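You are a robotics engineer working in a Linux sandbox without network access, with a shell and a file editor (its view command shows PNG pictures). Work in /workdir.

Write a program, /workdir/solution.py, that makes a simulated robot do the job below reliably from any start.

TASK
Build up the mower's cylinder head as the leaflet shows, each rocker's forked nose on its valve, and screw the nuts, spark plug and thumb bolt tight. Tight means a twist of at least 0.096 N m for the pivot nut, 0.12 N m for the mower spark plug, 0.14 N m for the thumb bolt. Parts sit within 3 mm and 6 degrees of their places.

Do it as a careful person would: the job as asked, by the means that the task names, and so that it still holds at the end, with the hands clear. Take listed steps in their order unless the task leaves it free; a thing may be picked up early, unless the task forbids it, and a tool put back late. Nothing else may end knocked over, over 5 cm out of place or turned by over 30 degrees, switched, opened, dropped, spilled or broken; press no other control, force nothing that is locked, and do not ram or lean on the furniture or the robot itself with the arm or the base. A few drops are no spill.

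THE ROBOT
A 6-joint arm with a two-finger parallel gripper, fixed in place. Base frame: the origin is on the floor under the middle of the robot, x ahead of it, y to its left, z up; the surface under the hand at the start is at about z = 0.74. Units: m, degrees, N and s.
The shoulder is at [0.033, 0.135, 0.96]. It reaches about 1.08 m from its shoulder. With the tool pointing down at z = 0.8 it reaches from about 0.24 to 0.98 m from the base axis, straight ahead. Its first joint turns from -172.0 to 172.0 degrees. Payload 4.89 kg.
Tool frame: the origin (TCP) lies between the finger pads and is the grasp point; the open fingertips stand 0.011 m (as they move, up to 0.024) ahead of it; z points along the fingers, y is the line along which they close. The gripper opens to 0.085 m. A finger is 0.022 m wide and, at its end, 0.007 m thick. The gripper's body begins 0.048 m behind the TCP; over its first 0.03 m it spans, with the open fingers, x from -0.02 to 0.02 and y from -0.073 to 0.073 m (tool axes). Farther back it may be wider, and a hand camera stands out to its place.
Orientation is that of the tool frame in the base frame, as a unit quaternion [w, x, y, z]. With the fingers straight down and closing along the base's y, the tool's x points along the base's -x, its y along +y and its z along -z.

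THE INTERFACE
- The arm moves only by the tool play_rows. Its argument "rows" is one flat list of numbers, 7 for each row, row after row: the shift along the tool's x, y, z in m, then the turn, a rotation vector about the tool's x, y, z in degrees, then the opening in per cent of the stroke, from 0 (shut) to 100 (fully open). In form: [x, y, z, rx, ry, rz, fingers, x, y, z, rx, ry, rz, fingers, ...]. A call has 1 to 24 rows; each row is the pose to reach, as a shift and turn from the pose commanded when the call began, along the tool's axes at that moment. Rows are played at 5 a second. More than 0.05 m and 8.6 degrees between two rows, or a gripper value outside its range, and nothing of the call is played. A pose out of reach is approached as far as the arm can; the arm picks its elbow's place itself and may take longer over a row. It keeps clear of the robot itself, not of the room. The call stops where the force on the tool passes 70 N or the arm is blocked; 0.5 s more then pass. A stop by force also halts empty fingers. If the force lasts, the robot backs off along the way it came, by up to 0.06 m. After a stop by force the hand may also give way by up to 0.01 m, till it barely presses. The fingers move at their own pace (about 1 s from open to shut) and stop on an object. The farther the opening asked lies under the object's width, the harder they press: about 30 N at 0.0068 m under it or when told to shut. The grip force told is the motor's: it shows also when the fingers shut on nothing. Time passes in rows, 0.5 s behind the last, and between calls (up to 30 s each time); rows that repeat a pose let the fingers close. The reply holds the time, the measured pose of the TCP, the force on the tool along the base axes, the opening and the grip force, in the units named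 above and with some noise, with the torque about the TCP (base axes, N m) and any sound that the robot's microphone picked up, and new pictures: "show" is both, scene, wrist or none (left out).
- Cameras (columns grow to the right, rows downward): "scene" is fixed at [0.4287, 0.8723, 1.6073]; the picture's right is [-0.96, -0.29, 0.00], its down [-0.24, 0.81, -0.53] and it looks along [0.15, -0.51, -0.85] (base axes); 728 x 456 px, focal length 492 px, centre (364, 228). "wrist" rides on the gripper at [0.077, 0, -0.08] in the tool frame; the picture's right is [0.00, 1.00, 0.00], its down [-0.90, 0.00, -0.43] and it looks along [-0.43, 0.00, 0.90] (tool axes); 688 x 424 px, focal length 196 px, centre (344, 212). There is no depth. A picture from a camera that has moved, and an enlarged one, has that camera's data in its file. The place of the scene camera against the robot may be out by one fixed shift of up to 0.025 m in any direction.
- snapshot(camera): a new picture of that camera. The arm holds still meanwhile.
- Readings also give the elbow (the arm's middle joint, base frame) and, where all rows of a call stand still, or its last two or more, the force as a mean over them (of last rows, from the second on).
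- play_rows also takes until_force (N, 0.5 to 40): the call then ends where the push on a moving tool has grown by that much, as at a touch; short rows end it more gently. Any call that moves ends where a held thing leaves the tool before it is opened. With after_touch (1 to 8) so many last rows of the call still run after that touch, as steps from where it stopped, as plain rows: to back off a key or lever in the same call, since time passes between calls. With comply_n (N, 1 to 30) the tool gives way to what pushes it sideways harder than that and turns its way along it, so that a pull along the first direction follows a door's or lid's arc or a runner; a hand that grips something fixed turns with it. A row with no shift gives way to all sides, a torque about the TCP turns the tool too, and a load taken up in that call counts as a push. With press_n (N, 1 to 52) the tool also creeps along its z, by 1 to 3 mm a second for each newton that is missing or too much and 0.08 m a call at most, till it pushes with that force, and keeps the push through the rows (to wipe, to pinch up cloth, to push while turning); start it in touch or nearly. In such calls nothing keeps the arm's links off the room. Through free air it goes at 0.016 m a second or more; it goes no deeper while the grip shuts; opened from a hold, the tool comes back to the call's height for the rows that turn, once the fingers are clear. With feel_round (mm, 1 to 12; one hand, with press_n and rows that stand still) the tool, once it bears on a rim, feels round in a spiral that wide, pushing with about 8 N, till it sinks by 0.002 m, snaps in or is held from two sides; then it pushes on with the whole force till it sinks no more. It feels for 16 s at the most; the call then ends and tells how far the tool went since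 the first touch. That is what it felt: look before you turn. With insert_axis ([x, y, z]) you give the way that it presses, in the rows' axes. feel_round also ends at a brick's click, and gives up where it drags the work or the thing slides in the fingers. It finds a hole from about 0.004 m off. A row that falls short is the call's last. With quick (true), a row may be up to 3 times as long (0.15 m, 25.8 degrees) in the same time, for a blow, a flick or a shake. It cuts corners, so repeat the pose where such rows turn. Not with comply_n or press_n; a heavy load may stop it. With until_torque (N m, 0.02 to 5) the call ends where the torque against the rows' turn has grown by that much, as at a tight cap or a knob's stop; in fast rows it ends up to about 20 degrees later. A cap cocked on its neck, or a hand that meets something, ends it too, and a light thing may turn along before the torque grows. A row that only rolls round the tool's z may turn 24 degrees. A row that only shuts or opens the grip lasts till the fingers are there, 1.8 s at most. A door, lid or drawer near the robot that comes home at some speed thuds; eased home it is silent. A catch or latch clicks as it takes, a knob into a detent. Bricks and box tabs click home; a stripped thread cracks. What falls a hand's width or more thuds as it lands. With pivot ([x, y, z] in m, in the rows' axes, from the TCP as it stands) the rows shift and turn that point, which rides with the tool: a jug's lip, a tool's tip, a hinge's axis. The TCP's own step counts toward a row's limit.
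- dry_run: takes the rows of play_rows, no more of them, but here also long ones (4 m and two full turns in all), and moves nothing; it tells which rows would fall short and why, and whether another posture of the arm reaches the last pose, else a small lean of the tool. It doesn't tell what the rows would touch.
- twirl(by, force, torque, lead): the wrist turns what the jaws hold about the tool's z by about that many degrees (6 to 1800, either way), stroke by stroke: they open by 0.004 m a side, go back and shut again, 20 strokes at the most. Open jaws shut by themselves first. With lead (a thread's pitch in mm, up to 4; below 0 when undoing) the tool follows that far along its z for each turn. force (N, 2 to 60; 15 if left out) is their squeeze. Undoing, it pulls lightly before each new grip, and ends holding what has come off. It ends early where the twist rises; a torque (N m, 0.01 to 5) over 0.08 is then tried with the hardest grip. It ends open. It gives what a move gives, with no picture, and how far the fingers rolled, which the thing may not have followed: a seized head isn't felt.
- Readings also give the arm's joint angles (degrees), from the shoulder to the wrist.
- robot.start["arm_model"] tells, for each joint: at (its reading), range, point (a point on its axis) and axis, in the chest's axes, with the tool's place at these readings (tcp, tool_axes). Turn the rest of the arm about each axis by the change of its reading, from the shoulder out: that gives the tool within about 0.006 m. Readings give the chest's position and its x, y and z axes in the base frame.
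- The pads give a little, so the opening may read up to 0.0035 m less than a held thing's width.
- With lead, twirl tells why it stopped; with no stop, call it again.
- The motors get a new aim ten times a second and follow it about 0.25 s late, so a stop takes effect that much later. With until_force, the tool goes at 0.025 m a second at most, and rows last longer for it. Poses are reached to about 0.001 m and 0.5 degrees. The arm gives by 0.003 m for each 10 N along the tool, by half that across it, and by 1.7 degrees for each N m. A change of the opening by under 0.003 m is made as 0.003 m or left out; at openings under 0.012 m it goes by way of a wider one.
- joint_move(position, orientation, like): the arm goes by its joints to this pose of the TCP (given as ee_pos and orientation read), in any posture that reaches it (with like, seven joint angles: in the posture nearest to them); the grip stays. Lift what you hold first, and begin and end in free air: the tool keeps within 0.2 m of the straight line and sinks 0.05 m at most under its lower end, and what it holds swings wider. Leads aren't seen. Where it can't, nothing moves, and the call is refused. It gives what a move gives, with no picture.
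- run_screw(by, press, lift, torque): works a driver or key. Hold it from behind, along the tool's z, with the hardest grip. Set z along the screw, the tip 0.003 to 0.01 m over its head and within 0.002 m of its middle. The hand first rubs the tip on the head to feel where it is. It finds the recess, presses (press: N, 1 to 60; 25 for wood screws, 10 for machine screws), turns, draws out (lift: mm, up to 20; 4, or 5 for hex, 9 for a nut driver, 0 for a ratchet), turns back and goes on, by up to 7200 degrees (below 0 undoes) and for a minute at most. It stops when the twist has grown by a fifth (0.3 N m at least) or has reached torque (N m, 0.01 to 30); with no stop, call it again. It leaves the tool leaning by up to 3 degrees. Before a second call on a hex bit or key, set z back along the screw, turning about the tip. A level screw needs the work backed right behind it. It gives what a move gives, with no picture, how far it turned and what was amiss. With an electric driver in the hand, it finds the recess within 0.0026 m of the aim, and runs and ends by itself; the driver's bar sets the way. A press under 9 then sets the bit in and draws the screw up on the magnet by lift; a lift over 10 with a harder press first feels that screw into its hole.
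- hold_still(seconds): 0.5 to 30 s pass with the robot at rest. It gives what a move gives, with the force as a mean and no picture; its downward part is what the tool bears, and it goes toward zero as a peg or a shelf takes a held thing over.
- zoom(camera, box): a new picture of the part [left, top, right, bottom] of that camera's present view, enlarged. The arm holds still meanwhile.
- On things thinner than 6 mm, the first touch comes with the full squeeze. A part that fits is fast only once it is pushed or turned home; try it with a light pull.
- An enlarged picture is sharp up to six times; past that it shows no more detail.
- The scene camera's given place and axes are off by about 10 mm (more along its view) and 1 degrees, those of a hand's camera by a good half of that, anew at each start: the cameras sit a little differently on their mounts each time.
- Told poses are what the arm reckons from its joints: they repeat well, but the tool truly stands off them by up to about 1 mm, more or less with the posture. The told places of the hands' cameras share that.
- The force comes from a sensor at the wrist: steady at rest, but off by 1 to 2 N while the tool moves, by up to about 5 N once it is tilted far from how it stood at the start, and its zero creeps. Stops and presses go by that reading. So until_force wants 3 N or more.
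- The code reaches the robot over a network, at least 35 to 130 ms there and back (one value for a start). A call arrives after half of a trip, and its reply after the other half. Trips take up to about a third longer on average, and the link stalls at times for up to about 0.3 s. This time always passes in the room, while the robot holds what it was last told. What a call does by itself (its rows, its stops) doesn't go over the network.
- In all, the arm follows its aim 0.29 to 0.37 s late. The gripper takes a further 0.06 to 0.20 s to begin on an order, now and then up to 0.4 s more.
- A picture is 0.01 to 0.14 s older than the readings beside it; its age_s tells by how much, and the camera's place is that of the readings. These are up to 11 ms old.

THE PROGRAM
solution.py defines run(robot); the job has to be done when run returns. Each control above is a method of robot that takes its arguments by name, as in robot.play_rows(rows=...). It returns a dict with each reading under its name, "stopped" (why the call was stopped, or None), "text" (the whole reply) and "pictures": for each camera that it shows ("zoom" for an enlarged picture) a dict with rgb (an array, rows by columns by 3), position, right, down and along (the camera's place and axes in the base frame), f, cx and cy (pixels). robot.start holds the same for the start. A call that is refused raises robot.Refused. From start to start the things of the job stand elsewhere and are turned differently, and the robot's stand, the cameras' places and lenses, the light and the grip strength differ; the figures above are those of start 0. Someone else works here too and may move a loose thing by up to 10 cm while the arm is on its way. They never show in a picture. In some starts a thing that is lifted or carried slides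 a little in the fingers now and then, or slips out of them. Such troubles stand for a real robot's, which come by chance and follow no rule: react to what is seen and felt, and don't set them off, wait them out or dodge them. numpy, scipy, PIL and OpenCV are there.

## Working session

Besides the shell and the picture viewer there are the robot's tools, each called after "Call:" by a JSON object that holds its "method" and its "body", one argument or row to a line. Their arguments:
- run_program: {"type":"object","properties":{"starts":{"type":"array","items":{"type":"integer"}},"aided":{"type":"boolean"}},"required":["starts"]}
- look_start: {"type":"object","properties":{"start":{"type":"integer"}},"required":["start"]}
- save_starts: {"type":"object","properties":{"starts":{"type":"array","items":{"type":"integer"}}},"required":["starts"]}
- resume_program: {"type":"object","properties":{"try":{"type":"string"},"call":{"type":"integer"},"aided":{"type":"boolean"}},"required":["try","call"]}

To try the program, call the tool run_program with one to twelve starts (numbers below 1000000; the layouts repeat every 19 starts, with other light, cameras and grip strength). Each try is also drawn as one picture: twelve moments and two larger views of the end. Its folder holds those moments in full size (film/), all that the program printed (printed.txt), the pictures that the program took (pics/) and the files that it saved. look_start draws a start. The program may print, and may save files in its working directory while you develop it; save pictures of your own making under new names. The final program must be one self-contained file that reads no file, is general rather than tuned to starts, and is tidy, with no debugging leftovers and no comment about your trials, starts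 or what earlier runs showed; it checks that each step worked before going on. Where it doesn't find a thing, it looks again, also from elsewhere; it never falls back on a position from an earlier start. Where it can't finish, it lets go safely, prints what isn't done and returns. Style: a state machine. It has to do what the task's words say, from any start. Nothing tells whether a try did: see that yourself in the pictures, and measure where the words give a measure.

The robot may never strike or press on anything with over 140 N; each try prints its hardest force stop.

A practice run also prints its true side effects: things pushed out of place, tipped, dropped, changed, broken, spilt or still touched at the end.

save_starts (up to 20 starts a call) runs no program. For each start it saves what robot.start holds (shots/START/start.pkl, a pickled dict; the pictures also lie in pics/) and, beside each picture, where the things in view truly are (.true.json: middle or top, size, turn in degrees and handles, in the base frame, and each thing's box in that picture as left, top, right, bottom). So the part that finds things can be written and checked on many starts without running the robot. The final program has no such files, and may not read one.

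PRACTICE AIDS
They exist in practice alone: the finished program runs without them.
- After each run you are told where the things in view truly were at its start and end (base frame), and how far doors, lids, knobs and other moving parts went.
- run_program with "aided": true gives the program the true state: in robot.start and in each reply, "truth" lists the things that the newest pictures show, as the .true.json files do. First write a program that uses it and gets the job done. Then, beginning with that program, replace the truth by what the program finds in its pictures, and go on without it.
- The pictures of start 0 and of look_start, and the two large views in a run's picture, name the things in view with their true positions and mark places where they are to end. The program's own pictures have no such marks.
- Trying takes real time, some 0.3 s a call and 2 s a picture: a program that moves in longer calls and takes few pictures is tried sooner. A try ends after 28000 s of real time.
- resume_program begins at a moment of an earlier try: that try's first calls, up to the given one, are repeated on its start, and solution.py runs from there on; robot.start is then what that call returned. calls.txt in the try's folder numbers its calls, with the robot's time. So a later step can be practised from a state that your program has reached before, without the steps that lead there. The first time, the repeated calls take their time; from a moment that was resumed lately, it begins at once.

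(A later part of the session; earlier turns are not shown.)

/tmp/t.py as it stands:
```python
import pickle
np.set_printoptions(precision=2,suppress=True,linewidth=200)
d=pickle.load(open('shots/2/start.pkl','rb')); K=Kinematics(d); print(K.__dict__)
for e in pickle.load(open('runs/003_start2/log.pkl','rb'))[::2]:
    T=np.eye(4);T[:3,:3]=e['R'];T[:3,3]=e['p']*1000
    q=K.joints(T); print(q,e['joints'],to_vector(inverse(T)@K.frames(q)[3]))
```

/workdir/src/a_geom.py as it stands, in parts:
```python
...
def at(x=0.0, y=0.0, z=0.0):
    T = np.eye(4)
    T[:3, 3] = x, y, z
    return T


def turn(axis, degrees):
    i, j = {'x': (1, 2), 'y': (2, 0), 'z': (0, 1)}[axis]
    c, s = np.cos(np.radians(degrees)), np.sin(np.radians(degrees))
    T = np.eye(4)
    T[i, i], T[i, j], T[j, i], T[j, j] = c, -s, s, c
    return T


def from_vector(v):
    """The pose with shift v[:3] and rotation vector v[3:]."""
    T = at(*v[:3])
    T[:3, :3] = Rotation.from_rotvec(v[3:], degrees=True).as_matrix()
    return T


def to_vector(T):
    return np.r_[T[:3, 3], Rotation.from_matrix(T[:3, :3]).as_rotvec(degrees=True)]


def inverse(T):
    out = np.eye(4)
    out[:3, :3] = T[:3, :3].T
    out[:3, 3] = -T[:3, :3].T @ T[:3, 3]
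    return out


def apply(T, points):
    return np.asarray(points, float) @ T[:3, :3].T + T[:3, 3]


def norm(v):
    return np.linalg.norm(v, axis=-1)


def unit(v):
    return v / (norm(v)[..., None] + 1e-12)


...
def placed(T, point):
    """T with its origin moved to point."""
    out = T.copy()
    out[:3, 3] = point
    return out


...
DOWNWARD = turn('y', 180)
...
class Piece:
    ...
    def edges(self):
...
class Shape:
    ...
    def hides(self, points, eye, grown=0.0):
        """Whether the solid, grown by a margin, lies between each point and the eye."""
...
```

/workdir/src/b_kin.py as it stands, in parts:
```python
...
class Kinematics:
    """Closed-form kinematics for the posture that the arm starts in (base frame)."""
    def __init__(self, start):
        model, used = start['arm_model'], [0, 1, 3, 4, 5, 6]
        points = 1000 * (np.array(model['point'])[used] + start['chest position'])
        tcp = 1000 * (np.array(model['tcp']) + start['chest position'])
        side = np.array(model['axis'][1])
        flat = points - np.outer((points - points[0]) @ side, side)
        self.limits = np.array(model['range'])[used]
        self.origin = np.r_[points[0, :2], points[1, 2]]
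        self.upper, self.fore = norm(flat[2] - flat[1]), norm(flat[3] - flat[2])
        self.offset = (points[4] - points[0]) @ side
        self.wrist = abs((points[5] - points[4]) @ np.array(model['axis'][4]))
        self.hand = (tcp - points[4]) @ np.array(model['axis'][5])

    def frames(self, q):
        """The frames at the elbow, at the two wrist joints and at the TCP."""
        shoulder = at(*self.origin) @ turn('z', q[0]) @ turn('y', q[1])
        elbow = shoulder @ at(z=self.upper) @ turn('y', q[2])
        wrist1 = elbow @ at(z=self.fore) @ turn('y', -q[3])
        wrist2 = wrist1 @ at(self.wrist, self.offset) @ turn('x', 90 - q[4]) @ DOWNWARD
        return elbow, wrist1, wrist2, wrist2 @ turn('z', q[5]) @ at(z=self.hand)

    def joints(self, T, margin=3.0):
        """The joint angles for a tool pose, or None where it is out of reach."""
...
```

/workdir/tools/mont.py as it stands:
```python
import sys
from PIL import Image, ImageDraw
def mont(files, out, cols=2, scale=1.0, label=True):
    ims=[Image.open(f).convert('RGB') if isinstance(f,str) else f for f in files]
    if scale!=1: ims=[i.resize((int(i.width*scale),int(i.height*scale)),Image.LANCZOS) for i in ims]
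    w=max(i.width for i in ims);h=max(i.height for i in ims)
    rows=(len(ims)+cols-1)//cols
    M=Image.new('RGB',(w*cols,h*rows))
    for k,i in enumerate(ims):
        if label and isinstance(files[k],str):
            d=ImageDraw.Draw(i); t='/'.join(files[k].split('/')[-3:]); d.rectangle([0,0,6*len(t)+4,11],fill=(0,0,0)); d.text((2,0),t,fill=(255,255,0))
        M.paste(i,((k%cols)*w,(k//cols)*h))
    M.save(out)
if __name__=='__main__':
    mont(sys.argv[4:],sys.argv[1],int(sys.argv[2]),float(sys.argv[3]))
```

```bash
cd /workdir; python3 - <<'EOF'
s=open('src/b_kin.py').read()
s=s.replace("side = np.array(model['axis'][1])","axes = np.array(model['axis'])[used]\n        side = axes[1]")
s=s.replace("np.array(model['axis'][4])","axes[4]").replace("np.array(model['axis'][5])","axes[5]")
open('src/b_kin.py','w').write(s)
EOF
cat src/a_geom.py src/b_kin.py /tmp/t.py | python3 -
```

```text
{'limits': array([[-170.,  170.],
       [ -95.,  112.],
       [   2.,  164.],
       [ -66.,  273.],
       [-170.,  170.],
       [-175.,  175.]]), 'origin': array([ 59.9,   0. , 960.2]), 'upper': np.float64(424.9538605493524), 'fore': np.float64(392.00051943128966), 'offset': np.float64(134.01663000000002), 'wrist': np.float64(100.02718999999995), 'hand': np.float64(242.0553999999999)}
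[ 3.67 34.58 69.09 78.74 88.79  3.41] [3.7, 34.5, 0.0, 69.2, 78.8, 88.8, 3.4] [-0.  0.  0. -0.  0.  0.]
[  4.34  14.69 101.2  116.02  89.89   4.34] [4.3, 14.7, 0.0, 101.2, 116.1, 89.9, 4.4] [-0.  0. -0.  0.  0. -0.]
[  5.63   5.59 123.06 148.59  92.04   5.27] [5.6, 5.6, 0.0, 123.0, 148.4, 92.0, 5.2] [-0.  0.  0. -0. -0. -0.]
[  2.76  15.38 100.19 115.47  90.05 -57.5 ] [2.8, 15.3, 0.0, 100.3, 115.5, 90.1, -57.4] [-0. -0. -0. -0.  0. -0.]
[ 16.89  24.38  89.44 106.12 113.67 -71.25] [16.9, 24.4, 0.0, 89.4, 106.0, 113.6, -71.3] [-0. -0.  0.  0. -0.  0.]
[ -3.7   15.04 101.93 116.23  80.21 -94.01] [-3.7, 15.0, 0.0, 102.0, 116.3, 80.2, -94.1] [ 0. -0.  0. -0.  0.  0.]
[  5.89  16.38  98.95 115.55  89.88  65.79] [5.9, 16.4, 0.0, 98.8, 115.4, 90.0, 65.8] [-0.  0.  0.  0. -0.  0.]
[ -9.47  14.92 103.94 114.52  65.45  79.33] [-9.5, 14.9, 0.0, 104.0, 114.6, 65.4, 79.4] [-0.  0.  0. -0. -0. -0.]
[ 11.83  20.85  93.55 112.14  99.39 102.26] [11.8, 20.8, 0.0, 93.5, 112.1, 99.4, 102.2] [ 0.  0.  0. -0.  0.  0.]
```

```bash
cd /workdir; cat > src/c_vision.py <<'EOF'


# ---------------------------------------------------------------- pictures and edge fitting

def camera_pose(picture):
    T = at(*(1000 * np.array(picture['position'])))
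    T[:3, :3] = Rotation.from_matrix(np.array([picture[k] for k in ('right', 'down', 'along')]).T).as_matrix()
    return T


class View:
    """A picture, its camera's pose in the working frame, and the solids that hide parts of it."""

    def __init__(self, picture, pose, screens=()):
        self.rgb, self.pose, self.screens = np.asarray(picture['rgb']), pose, list(screens)
        self.f, self.centre = picture['f'], np.array([picture['cx'], picture['cy']]) - 0.5
        self.size = np.array(self.rgb.shape[1::-1])
        self.soft = cv2.GaussianBlur(self.rgb.astype(np.float32), (0, 0), 0.9)
        gx, gy = [cv2.Sobel(self.soft, cv2.CV_32F, *order) / 8 for order in ((1, 0), (0, 1))]
        tensor = np.dstack([(gx * gx).mean(2), (gx * gy).mean(2), (gy * gy).mean(2)])
        self.slopes = np.dstack([cv2.GaussianBlur(tensor, (0, 0), 0.6), self.soft.mean(2)])
        self.grain = float(np.sqrt(np.percentile(tensor[::3, ::3, 0] + tensor[::3, ::3, 2], 40)))

    @property
    def eye(self):
        return self.pose[:3, 3]

    def project(self, points):
        p = apply(inverse(self.pose), points)
        return self.f * p[..., :2] / np.maximum(p[..., 2:], 1.0) + self.centre

    def on_level(self, pixels, z):
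        """Where the rays through these pixels meet a level plane."""
        flat = (np.asarray(pixels, float) - self.centre) / self.f
        rays = np.concatenate([flat, np.ones_like(flat[..., :1])], -1) @ self.pose[:3, :3].T
        return self.eye + rays * (z - self.eye[2]) / np.minimum(rays[..., 2:], -1e-3)

    def within(self, pixels, border=3):
        return np.all((pixels > border) & (pixels < self.size - 1 - border), axis=-1)

    def sample(self, image, pixels):
        pixels = np.asarray(pixels, np.float32)
        grid = pixels if pixels.ndim == 3 else pixels[None]
        values = cv2.remap(image, grid[..., 0], grid[..., 1], cv2.INTER_LINEAR, borderMode=cv2.BORDER_REPLICATE)
        return values if pixels.ndim == 3 else values[0]

    def unhidden(self, points):
        clear = self.within(self.project(points))
        for shape, T, margin in self.screens:
            if clear.any():
                local = inverse(T)
                clear[clear] = ~shape.hides(apply(local, points[clear]), apply(local, self.eye), margin)
        return clear

    def showing(self, shape, T):
        index = shape.showing(apply(inverse(T), self.eye))
        return index[self.unhidden(apply(T, shape.points[index]))]

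    def nearest_edges(self, pixels, normals, spread):
        """For each pixel, the offset along its normal to the likeliest edge, and the trust in it."""
        steps = np.arange(-np.ceil(2.2 * spread) - 1, np.ceil(2.2 * spread) + 2)
        s = self.sample(self.slopes, pixels[:, None] + steps[:, None] * normals[:, None])
        nx, ny = normals[:, :1], normals[:, 1:]
        energy = np.sqrt(np.maximum((s[..., 0] - s[..., 2]) * (nx * nx - ny * ny) + 4 * s[..., 1] * nx * ny, 0))
        before, here, after = energy[:, :-2], energy[:, 1:-1], energy[:, 2:]
        offset = steps[1:-1] + 0.5 * (before - after) / np.minimum(before - 2 * here + after, -1e-6)
        faint = 2.0 * self.grain + 0.012 * s[:, 1:-1, 3] + 0.2
        trust = here ** 2 / (here ** 2 + faint ** 2) * ((here >= before) & (here > after))
        trust *= np.exp(-0.5 * np.minimum((offset / spread) ** 2, 50))
        best = np.arange(len(pixels)), trust.argmax(1)
        return np.clip(offset[best], steps[0], steps[-1]), trust[best]


def edge_equations(shape, T, view, index, reach, sharp):
    """Offsets to the picture's edges, with their slopes against the solid's and the camera's pose."""
    world = apply(T, shape.points[index])
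    to_camera = inverse(view.pose)
    p, t = apply(to_camera, world), shape.tangents[index] @ (to_camera @ T)[:3, :3].T
    flat = p[:, :2] / p[:, 2:]
    along = t[:, :2] - flat * t[:, 2:]
    normals = unit(np.c_[-along[:, 1], along[:, 0]])
    spread = max(sharp, reach * view.f / np.median(p[:, 2]))
    offset, trust = view.nearest_edges(view.f * flat + view.centre, normals, spread)
    slope = view.f / p[:, 2:] * np.c_[normals, -(normals * flat).sum(1)]
    slope_world = slope @ to_camera[:3, :3]
    by_solid = np.c_[slope_world, np.radians(np.cross(world - T[:3, 3], slope_world))]
    by_camera = -np.c_[slope, np.radians(np.cross(p, slope))]
    return offset, trust, np.minimum(norm(along) * 1.5, 1), np.c_[by_solid, by_camera], spread


def fit(shape, guess, views, leeway, reach=2.0, mount_leeway=None, sharp=1.2):
    """Move a solid until its edges lie on the pictures' edges.

    leeway is the expected error of the guess (3 shifts, 3 turns), reach the distance in mm at
    which edges are first sought.  With mount_leeway the cameras are corrected too, all alike.
    Returns the pose, the share of the edges that was found, and the cameras' correction.
    """
    stiffness = 1 / np.r_[leeway, [1e-4] * 6 if mount_leeway is None else mount_leeway] ** 2
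    poses, x, T, score = [v.pose for v in views], np.zeros(12), guess, 0.0
    reaches = [reach * 0.62 ** k for k in range(20) if reach * 0.62 ** k > 0.13] + [0.0] * 3
    for k, now in enumerate(reaches):
        if k % 3 == 0:
            seen = [(v, v.showing(shape, T)) for v in views]
        parts = [edge_equations(shape, T, v, index, now, sharp) for v, index in seen if len(index) > 5]
        if not parts:
            break
        offset, trust, weight, slope = [np.concatenate([p[i] for p in parts]) for i in range(4)]
        spread = np.concatenate([np.full(len(p[0]), p[4]) for p in parts])
        score, step = float(trust @ weight / weight.sum()), np.zeros(12)
        for _ in range(3):
            w = trust * weight / (spread ** 2 + 4 * (offset - slope @ step) ** 2)
            step = np.linalg.solve(slope.T * w @ slope + np.diag(stiffness), slope.T @ (w * offset) - stiffness * x)
        x += step
        T = placed(from_vector(x[:6]) @ guess, guess[:3, 3] + x[:3])
        if mount_leeway is not None:
            for v, pose in zip(views, poses):
                v.pose = pose @ from_vector(x[6:])
    return T, score, from_vector(x[6:])
EOF
cat > dev/arm0.py <<'EOF'
import pickle
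class Arm0:
    def __init__(s,robot):
        s.robot=robot; s.kin=Kinematics(robot.start); s.log=[]; s.opening=100.; s.read(robot.start); s.aim=s.pose.copy()
        s.mount=inverse(s.pose)@camera_pose(robot.start['pictures']['wrist'])
    def read(s,r):
        s.last=r; q=r['orientation']; s.pose=at(*(1000*np.array(r['ee_pos']))); s.pose[:3,:3]=Rotation.from_quat(q[1:]+q[:1]).as_matrix(); return r
    def play(s,poses,**kw):
        for k in range(0,len(poses),20):
            part=poses[k:k+20]; rows=[]
            for T in part:
                v=to_vector(inverse(s.aim)@T); rows+=list(v[:3]/1000)+list(v[3:])+[s.opening]
            r=s.read(s.robot.play_rows(rows=[float(x) for x in rows],**kw))
            if r['stopped'] or 'out of reach' in r['text']:
                print('STOP',r['stopped'],[k for k in r if 'reach' in k]); s.aim=s.pose.copy(); return r
            s.aim=part[-1]
        return r
    def line(s,T,step=45,**kw):
        v=to_vector(inverse(s.aim)@T); n=int(max(1,np.ceil(max(norm(v[:3])/step,norm(v[3:])/8))))
        return s.play([s.aim@from_vector(v*k/n) for k in range(1,n+1)]+[T],**kw)
    def swing(s,T):
        q0,q1=s.kin.joints(s.aim,0),s.kin.joints(T)
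        if q1 is None: print('unreachable'); return False
        for n in range(1,200):
            P=[s.kin.frames(q0+(q1-q0)*k/n)[3] for k in range(n+1)]
            d=[to_vector(inverse(a)@b) for a,b in zip(P,P[1:])]
            if max(norm(v[:3]) for v in d)<46 and max(norm(v[3:]) for v in d)<8: break
        s.play(P[1:]+[T]); return True
    def shot(s,tag,pt=None,mag=6.):
        if pt is None: pic=s.robot.snapshot(camera='wrist')['pictures']['wrist']
        else:
            c=apply(inverse(s.pose@s.mount),pt); u=344+196.4*c[0]/c[2]; v=212+196.4*c[1]/c[2]
            w=688/mag/2;h=424/mag/2; u=min(max(u,w),688-w); v=min(max(v,h),424-h)
            pic=s.robot.zoom(camera='wrist',box=[float(u-w),float(v-h),float(u+w),float(v+h)])['pictures']['zoom']
        s.log.append(dict(tag=tag,pic=pic,aim=s.aim.copy(),pose=s.pose.copy(),width=s.last['width']*1000))
    def sceneshot(s,tag,pt,mag=6.):
        p=s.robot.start['pictures']['scene']; c=apply(inverse(camera_pose(p)),pt); u=364+p['f']*c[0]/c[2]; v=228+p['f']*c[1]/c[2]
        w=728/mag/2;h=456/mag/2; u=min(max(u,w),728-w); v=min(max(v,h),456-h)
        pic=s.robot.zoom(camera='scene',box=[float(u-w),float(v-h),float(u+w),float(v+h)])['pictures']['zoom']
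        s.log.append(dict(tag=tag,pic=pic,aim=s.aim.copy(),pose=s.pose.copy(),width=s.last['width']*1000))
    def camto(s,pt,dist,yaw,tilt):
        T=turn('z',yaw)@DOWNWARD@turn('y',tilt); C=T@s.mount
        return placed(T,np.array(pt)-C[:3,2]*dist-C[:3,3])
    def grip(s,mm):
        s.opening=mm/85.3*100; return s.play([s.aim]*2)
    def save(s): pickle.dump(s.log,open('log.pkl','wb'))
EOF
cat > dev/e4.py <<'EOF'
def run(robot):
    a=Arm0(robot)
    T={}
    for t in robot.start['truth']: T.setdefault(t['name'],[]).append(1000*np.array(t['centre']))
    def view(name,c,dist,views,mag,safe=930):
        for yaw,tilt in views:
            P=a.camto(c,dist,yaw,tilt); H=placed(P,[P[0,3],P[1,3],max(P[2,3],safe)])
            if a.kin.joints(H) is None or a.kin.joints(P) is None: print('skip',name,yaw,tilt); continue
            a.line(placed(a.aim,[a.aim[0,3],a.aim[1,3],max(a.aim[2,3],safe)])) if a.aim[2,3]<safe-1 else 0
            a.swing(H)
            if H[2,3]>P[2,3]: a.line(P)
            a.shot(f'{name} {yaw} {tilt}',c,mag)
    head=T['mower cylinder head'][0]; c=head+[0,35,25]
    view('head',c,230,[(0,25),(0,-5),(0,-30),(60,0),(90,25),(90,-20),(-60,0),(-90,25),(-90,-20),(170,25)],4)
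    view('headw',head,300,[(0,0),(90,0),(-90,0),(0,-30)],3)
    for i,t in enumerate(T['rocker arm']): view(f'rocker{i}',t,170,[(0,25),(0,-25),(90,-25),(-80,-25)],6,850)
    for i,t in enumerate(T['pivot nut']):
        if t[0]<600: view(f'nut{i}',t,170,[(0,25),(0,-25),(70,-10),(-60,-20)],6,870)
    view('gasket',T['cover gasket'][0],220,[(0,25),(0,-15),(-90,0)],3.2,900)
    # fingers
    P=placed(DOWNWARD,T['cover gasket'][0]+[-90,0,110]); a.swing(P)
    for w in (85.3,50,25,10,0):
        a.grip(w); a.shot(f'fingers {w}',apply(a.pose,[0,0,10]),2.5 if w>30 else 6)
        if w in(85.3,25,0): a.sceneshot(f'sfing {w}',apply(a.pose,[0,0,-30]),4)
    a.grip(85.3)
    view('rack',T['mower spark plug'][0]+[0,20,0],260,[(0,25),(0,-25),(80,0),(-80,0)],3)
    view('plug',T['mower spark plug'][0],200,[(0,-35),(-40,-30)],5)
    view('bolt',T['thumb bolt'][0],240,[(0,25),(90,25),(0,-10)],6)
    view('cover',T['valve cover'][0],250,[(0,25),(60,-10),(0,-20),(-90,0)],3.5)
    a.save()
EOF
cat src/a_geom.py src/b_kin.py src/c_vision.py dev/arm0.py dev/e4.py > solution.py
```

```text
(no output)
```

Call:
{"method": "run_program", "body": {
  "starts": [1,0],
  "aided": true
}}

```text
start 1: the program ran to its end; ended at 216 s after 153 calls; force stops 0; side effects: none; picture: runs/006_start1/film.png
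truly, at the start (base frame, m): cover gasket middle [0.677, 0.45, 0.762], turned -90.0 degrees; push rod middle [0.554, 0.035, 0.799], turned -90.0 degrees; rocker arm middle [0.554, 0.531, 0.758], turned -41.0 degrees; push rod middle [0.554, -0.011, 0.799], turned -90.0 degrees; rocker arm middle [0.484, 0.359, 0.745], turned 179.0 degrees; valve cover middle [0.705, -0.097, 0.784], turned 57.0 degrees; pivot nut middle [0.49, 0.202, 0.748], turned -24.0 degrees; pivot nut middle [0.787, 0.325, 0.748], turned 90.0 degrees; mower spark plug middle [0.552, -0.065, 0.806], turned -90.0 degrees; thumb bolt middle [0.631, 0.037, 0.761], turned 15.0 degrees; mower cylinder head middle [0.677, 0.192, 0.815], turned -90.0 degrees
truly, at the end (base frame, m): cover gasket middle [0.677, 0.45, 0.762], turned -90.0 degrees; push rod middle [0.554, 0.035, 0.799], turned -90.0 degrees; rocker arm middle [0.554, 0.531, 0.758], turned -41.0 degrees; push rod middle [0.554, -0.011, 0.799], turned -90.0 degrees; rocker arm middle [0.484, 0.359, 0.745], turned 179.0 degrees; valve cover middle [0.705, -0.097, 0.784], turned 57.0 degrees; pivot nut middle [0.49, 0.202, 0.748], turned -24.0 degrees; pivot nut middle [0.787, 0.325, 0.748], turned 90.0 degrees; mower spark plug middle [0.552, -0.065, 0.806], turned -90.0 degrees; thumb bolt middle [0.631, 0.037, 0.761], turned 15.0 degrees; mower cylinder head middle [0.677, 0.192, 0.815], turned -90.0 degrees; engine board middle [0.642, 0.2, 0.761], turned -90.0 degrees; red tape gun middle [0.865, -0.275, 0.769], turned 0.0 degrees; engine leaflet middle [0.918, 0.273, 0.873], turned -90.0 degrees

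start 0: the program ran to its end; ended at 209 s after 140 calls; force stops 0; side effects: none; picture: runs/006_start0/film.png
truly, at the start (base frame, m): cover gasket middle [0.677, 0.6, 0.762], turned -90.0 degrees; push rod middle [0.554, 0.185, 0.799], turned -90.0 degrees; rocker arm middle [0.613, 0.696, 0.758], turned -14.0 degrees; push rod middle [0.554, 0.139, 0.799], turned -90.0 degrees; rocker arm middle [0.512, 0.339, 0.758], turned 90.0 degrees; valve cover middle [0.638, 0.07, 0.784], turned -174.0 degrees; pivot nut middle [0.537, 0.474, 0.758], turned -68.0 degrees; pivot nut middle [0.79, 0.387, 0.748], turned -6.0 degrees; mower spark plug middle [0.552, 0.085, 0.806], turned -90.0 degrees; thumb bolt middle [0.509, 0.191, 0.755], turned 129.0 degrees; mower cylinder head middle [0.677, 0.342, 0.815], turned -90.0 degrees
truly, at the end (base frame, m): cover gasket middle [0.677, 0.6, 0.762], turned -90.0 degrees; push rod middle [0.554, 0.183, 0.799], turned -90.0 degrees; rocker arm middle [0.613, 0.695, 0.758], turned -14.0 degrees; push rod middle [0.554, 0.138, 0.799], turned -90.0 degrees; rocker arm middle [0.512, 0.339, 0.758], turned 90.0 degrees; valve cover middle [0.638, 0.07, 0.784], turned -174.0 degrees; pivot nut middle [0.537, 0.474, 0.758], turned -68.0 degrees; pivot nut middle [0.79, 0.387, 0.748], turned -6.0 degrees; mower spark plug middle [0.552, 0.085, 0.806], turned -90.0 degrees; thumb bolt middle [0.509, 0.191, 0.755], turned 129.0 degrees; mower cylinder head middle [0.676, 0.341, 0.815], turned -89.0 degrees; engine board middle [0.642, 0.35, 0.761], turned -90.0 degrees; red tape gun middle [0.865, -0.125, 0.769], turned 0.0 degrees; engine leaflet middle [0.951, 0.342, 0.873], turned -99.0 degrees
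skip rocker0 0 25
skip rocker0 -80 -25
skip gasket 0 25
```

```bash
cd /workdir; ls runs; cat > tools/showlog.py <<'EOF'
import pickle,sys,re
sys.path.insert(0,'/workdir/tools')
from mont import mont
from PIL import Image,ImageDraw
L=pickle.load(open(sys.argv[1]+'/log.pkl','rb'))
ims=[]
for i,e in enumerate(L):
    if re.search(sys.argv[2],e['tag']):
        im=Image.fromarray(e['pic']['rgb']); ImageDraw.Draw(im).text((2,0),f"{i} {e['tag']}",fill=(255,255,0)); ims.append(im)
mont(ims,sys.argv[3],int(sys.argv[4]),float(sys.argv[5]))
EOF
python3 tools/showlog.py runs/006_start1 'rocker|nut' v/a.png 4 0.7;  python3 tools/showlog.py runs/007_start0 'fing' v/b.png 3 0.85
```

```text
002_start0
003_start2
004_start1
005_start1
006_start0
006_start1Traceback (most recent call last):
  File "/workdir/tools/showlog.py", line 5, in <module>
    L=pickle.load(open(sys.argv[1]+'/log.pkl','rb'))
                  ~~~~^^^^^^^^^^^^^^^^^^^^^^^^^^^^^
FileNotFoundError: [Errno 2] No such file or directory: 'runs/007_start0/log.pkl'
```

View /workdir/v/a.png

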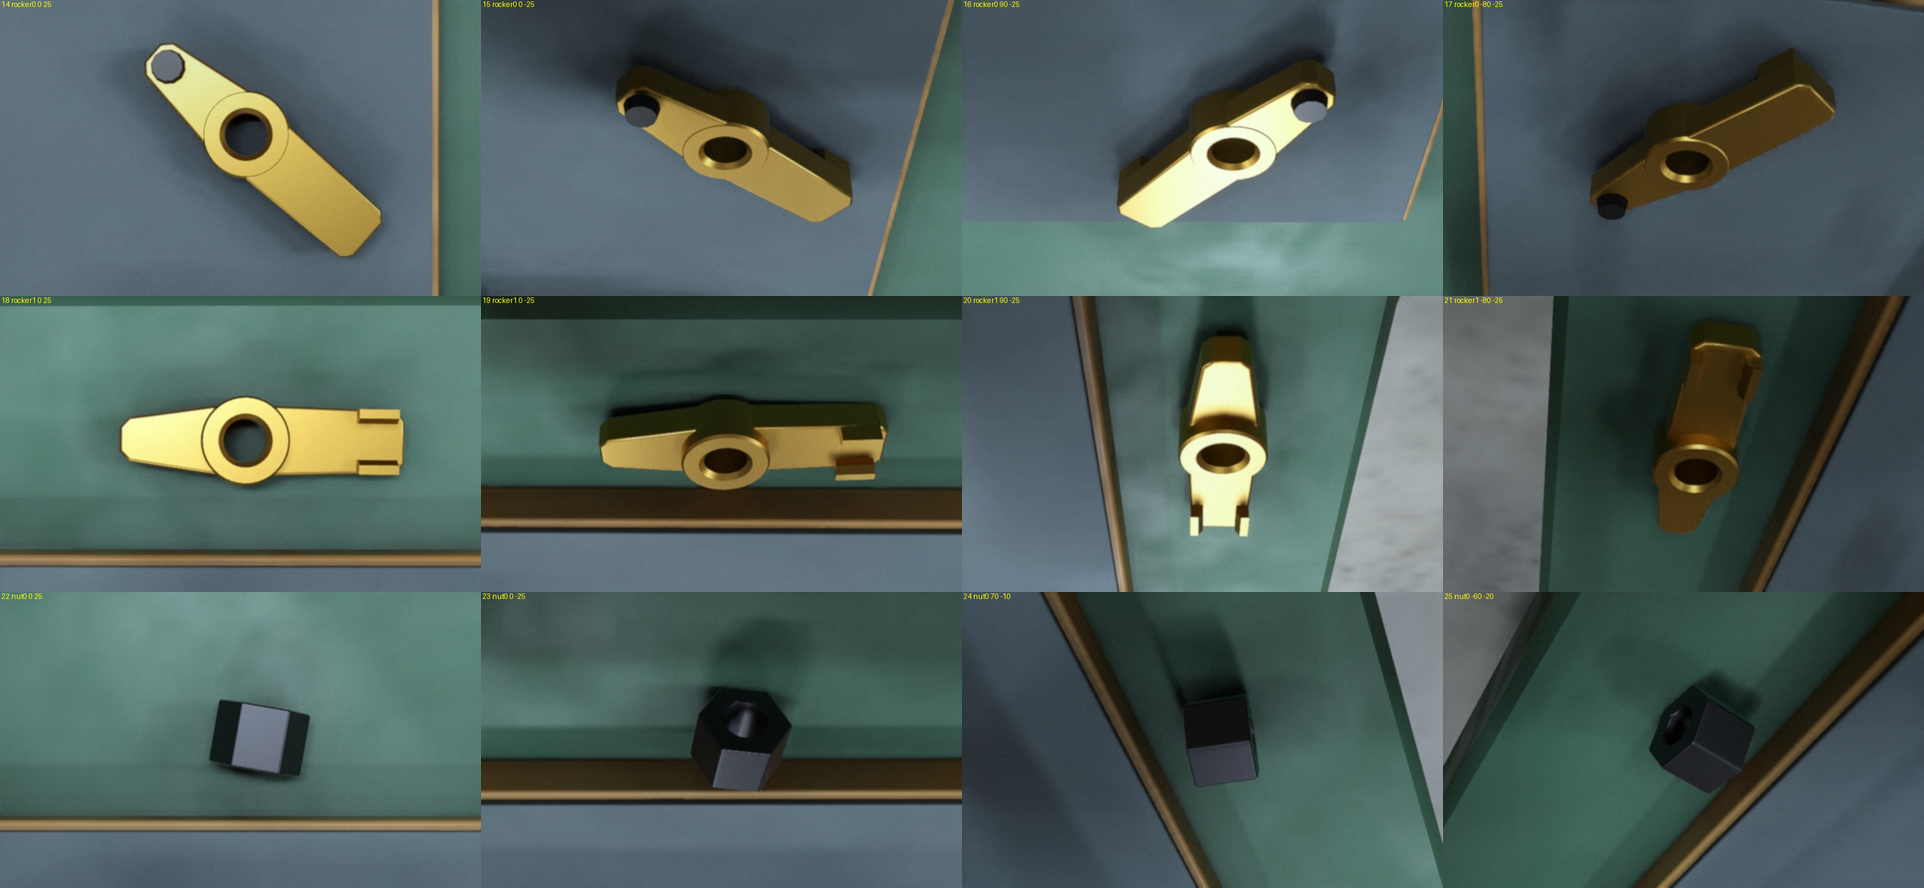

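View /workdir/v/b.png

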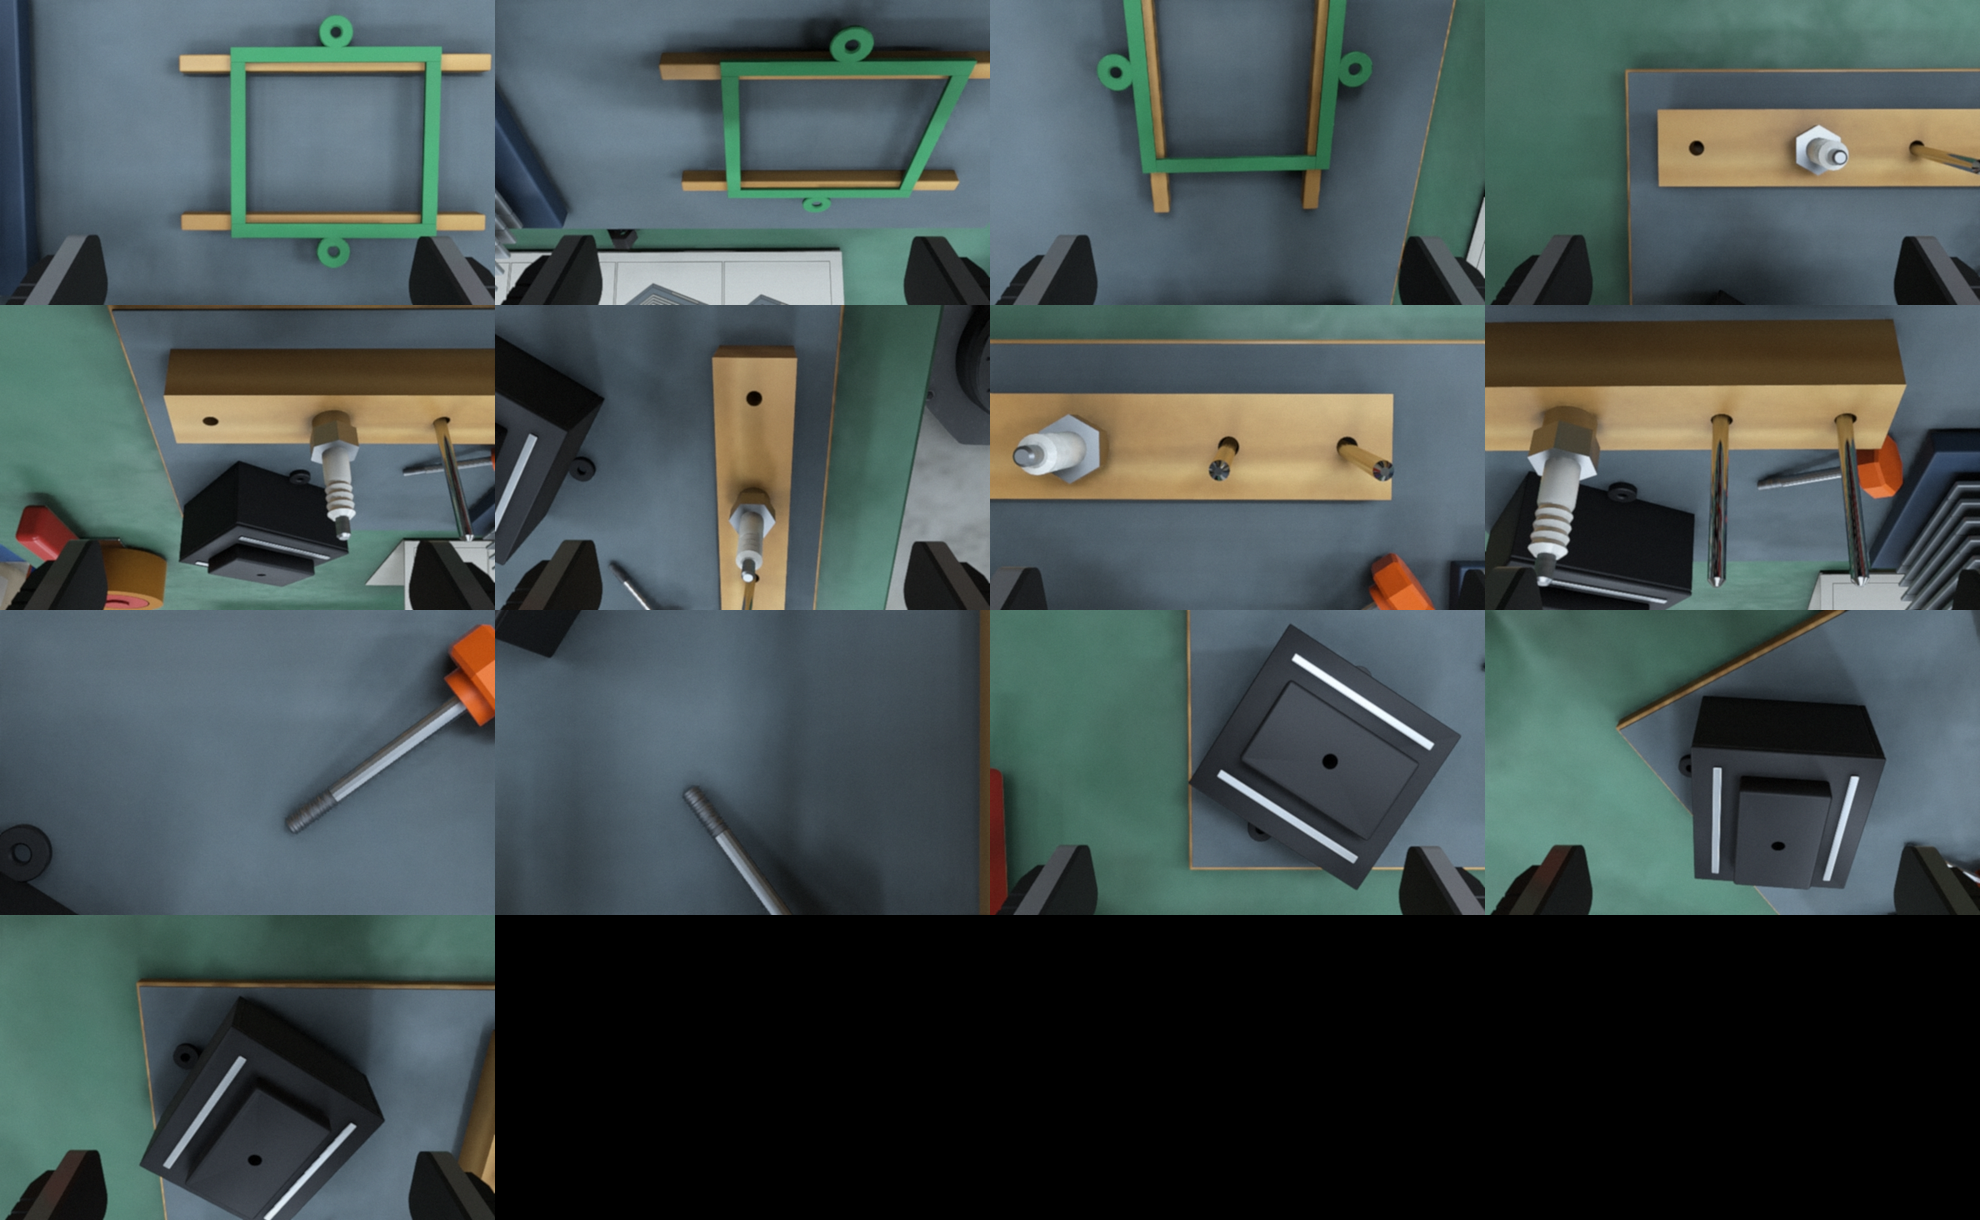

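```bash
cd /workdir; grep -h -A0 leaflet shots/*/pics/*.true.json | python3 -c "
import sys,re,json,glob
seen=set()
for f in sorted(glob.glob('/workdir/shots/*/pics/*.true.json'))+sorted(glob.glob('/workdir/runs/*/pics/*.true.json')):
    for t in json.load(open(f))['things']:
        if 'leaf' in t['name']: print(f,t)
" | head; python3 tools/showlog.py runs/006_start0 'fing' v/b.png 4 0.62; python3 tools/mont.py v/a.png 4 0.5 runs/006_start0/film/*.png
```

```text
(no output)
```

View /workdir/v/b.png

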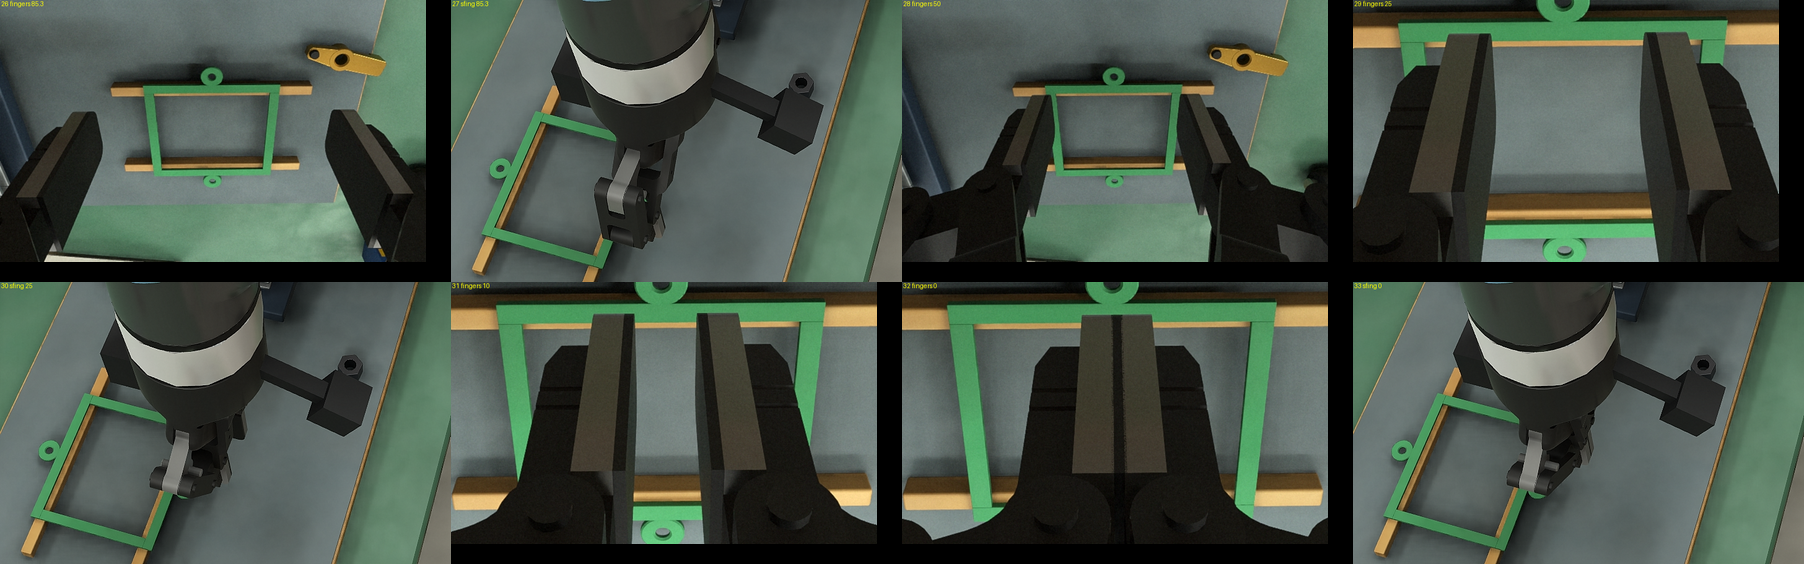

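View /workdir/v/a.png

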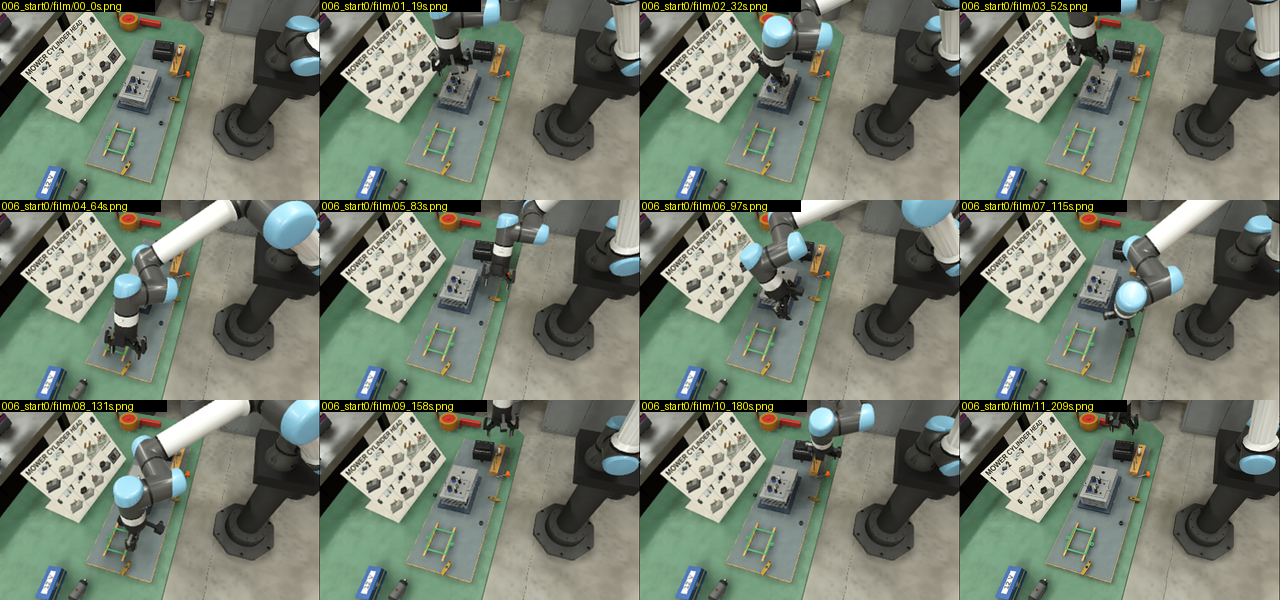

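```bash
cd /workdir; cat > dev/lib.py <<'EOF'
import glob,pickle,sys
for _f in ['a_geom','b_kin','c_vision']: exec(open(f'/workdir/src/{_f}.py').read())
np.set_printoptions(precision=2,suppress=True,linewidth=200)
def overlay(view,items,scale=1.0,label=None):
    im=cv2.resize(np.ascontiguousarray(view.rgb),None,fx=scale,fy=scale,interpolation=cv2.INTER_CUBIC)
    im=(255*(im/255.)**0.7).astype(np.uint8)
    for (shape,T),col in zip(items,itertools.cycle([(255,0,0),(0,255,255),(255,0,255),(255,255,0)])):
        i=view.showing(shape,T)
        for u in (view.project(apply(T,shape.points[i]))+0.5)*scale-0.5:
            cv2.circle(im,tuple(int(round(x*16)) for x in u),12,col,-1,cv2.LINE_AA,4)
    if label: cv2.putText(im,label,(3,14),0,0.5,(255,255,0),1)
    return im
def sheet(ims,out,cols=2):
    h=max(i.shape[0] for i in ims);w=max(i.shape[1] for i in ims);r=(len(ims)+cols-1)//cols
    M=np.zeros((h*r,w*cols,3),np.uint8)
    for k,i in enumerate(ims): M[k//cols*h:k//cols*h+i.shape[0],k%cols*w:k%cols*w+i.shape[1]]=i
    cv2.imwrite(out,M[...,::-1])
EOF
cat > /tmp/ba.py <<'EOF'
exec(open('/workdir/dev/lib.py').read())
from scipy.optimize import least_squares
L=pickle.load(open('runs/003_start2/log.pkl','rb'))[::2]
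obs={0:dict(post=(294,187),hP=(214,113),hM=(379,112),sP=(184,174),sM=(393,173),vP=(198,274),vM=(387,273),rPn=(135,42),rMn=(457,39),rMf=(459,335),rPf=(136,338),bn=(296,15),bf=(298,362),plug=(21,191),cMf=(501,376),dn=(294,11),df=(297,366)),
2:dict(post=(1601,215),hP=(1509,104),hM=(1690,102),sP=(1498,284),sM=(1698,281),rPn=(1409,52),rMn=(1786,50),bn=(1595,28),plug=(1322,167),vP=(1518,294),cMf=(1772,288)),
5:dict(post=(1625,593),hP=(1708,474),hM=(1700,621),sP=(1636,566),sM=(1636,729),vP=(1529,526),vM=(1543,679),df=(1440,583),dn=(1810,582),bf=(1446,563),bn=(1804,556),cMf=(1459,708),cMn=(1795,706)),
7:dict(post=(971,1017),hM=(893,934),hP=(894,1099),sM=(957,914),sP=(958,1124),vM=(1057,923),vP=(1058,1111),dn=(791,1018),df=(1153,1016),rMn=(821,855),rMf=(1119,853),rPn=(822,1180),rPf=(1121,1178),cMn=(781,815),cMf=(1160,814))}
B=at(592,150,752)@turn('z',-90)
names=sorted({n for o in obs.values() for n in o})
V={k:View(L[k]['pic'],inverse(B)@camera_pose(L[k]['pic'])) for k in obs}; P0={k:V[k].pose.copy() for k in V}
def res(x):
    r=[]
    for k,o in obs.items():
        V[k].pose=P0[k]@from_vector(x[:6])
        for n,u in o.items():
            u=(np.array(u)-[653*(k%3),402*(k//3)])/0.95
            r+=list(V[k].project(x[6+3*names.index(n):][:3])-u)
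    return np.r_[r,x[:3]/5,x[3:6]/0.5]
s=least_squares(res,np.r_[np.zeros(6),np.tile([-27,35,90],len(names))],loss='soft_l1')
print(s.x[:6],np.abs(s.fun).mean()); X=s.x[6:].reshape(-1,3); o=X[names.index('post')]*[1,1,0]
print(o)
for n,p in zip(names,X): print(n,p-o)
EOF
python3 /tmp/ba.py
```

```text
[ 2.1  10.99  0.24  0.56  0.02  0.28] 0.5746454249989502
[-19.85  35.13   0.  ]
bf [-0.16 52.65 83.58]
bn [  0.35 -52.01  84.56]
cMf [-61.53  57.86  80.07]
cMn [-62.05 -58.46  78.03]
df [-0.21 52.11 94.2 ]
dn [  0.14 -51.41  94.19]
hM [-25.3  -23.69  78.19]
hP [ 25.72 -23.42  78.25]
plug [85.65  0.48 78.18]
post [ 0.    0.   99.52]
rMf [-47.56  43.26  90.67]
rMn [-48.44 -44.72  84.08]
rPf [48.67 44.98 83.89]
rPn [ 48.6  -44.49  83.9 ]
sM [-25.54  -3.02 126.2 ]
sP [ 25.63  -2.9  126.57]
vM [-25.44  23.56 106.29]
vP [ 25.38  23.45 108.57]
```

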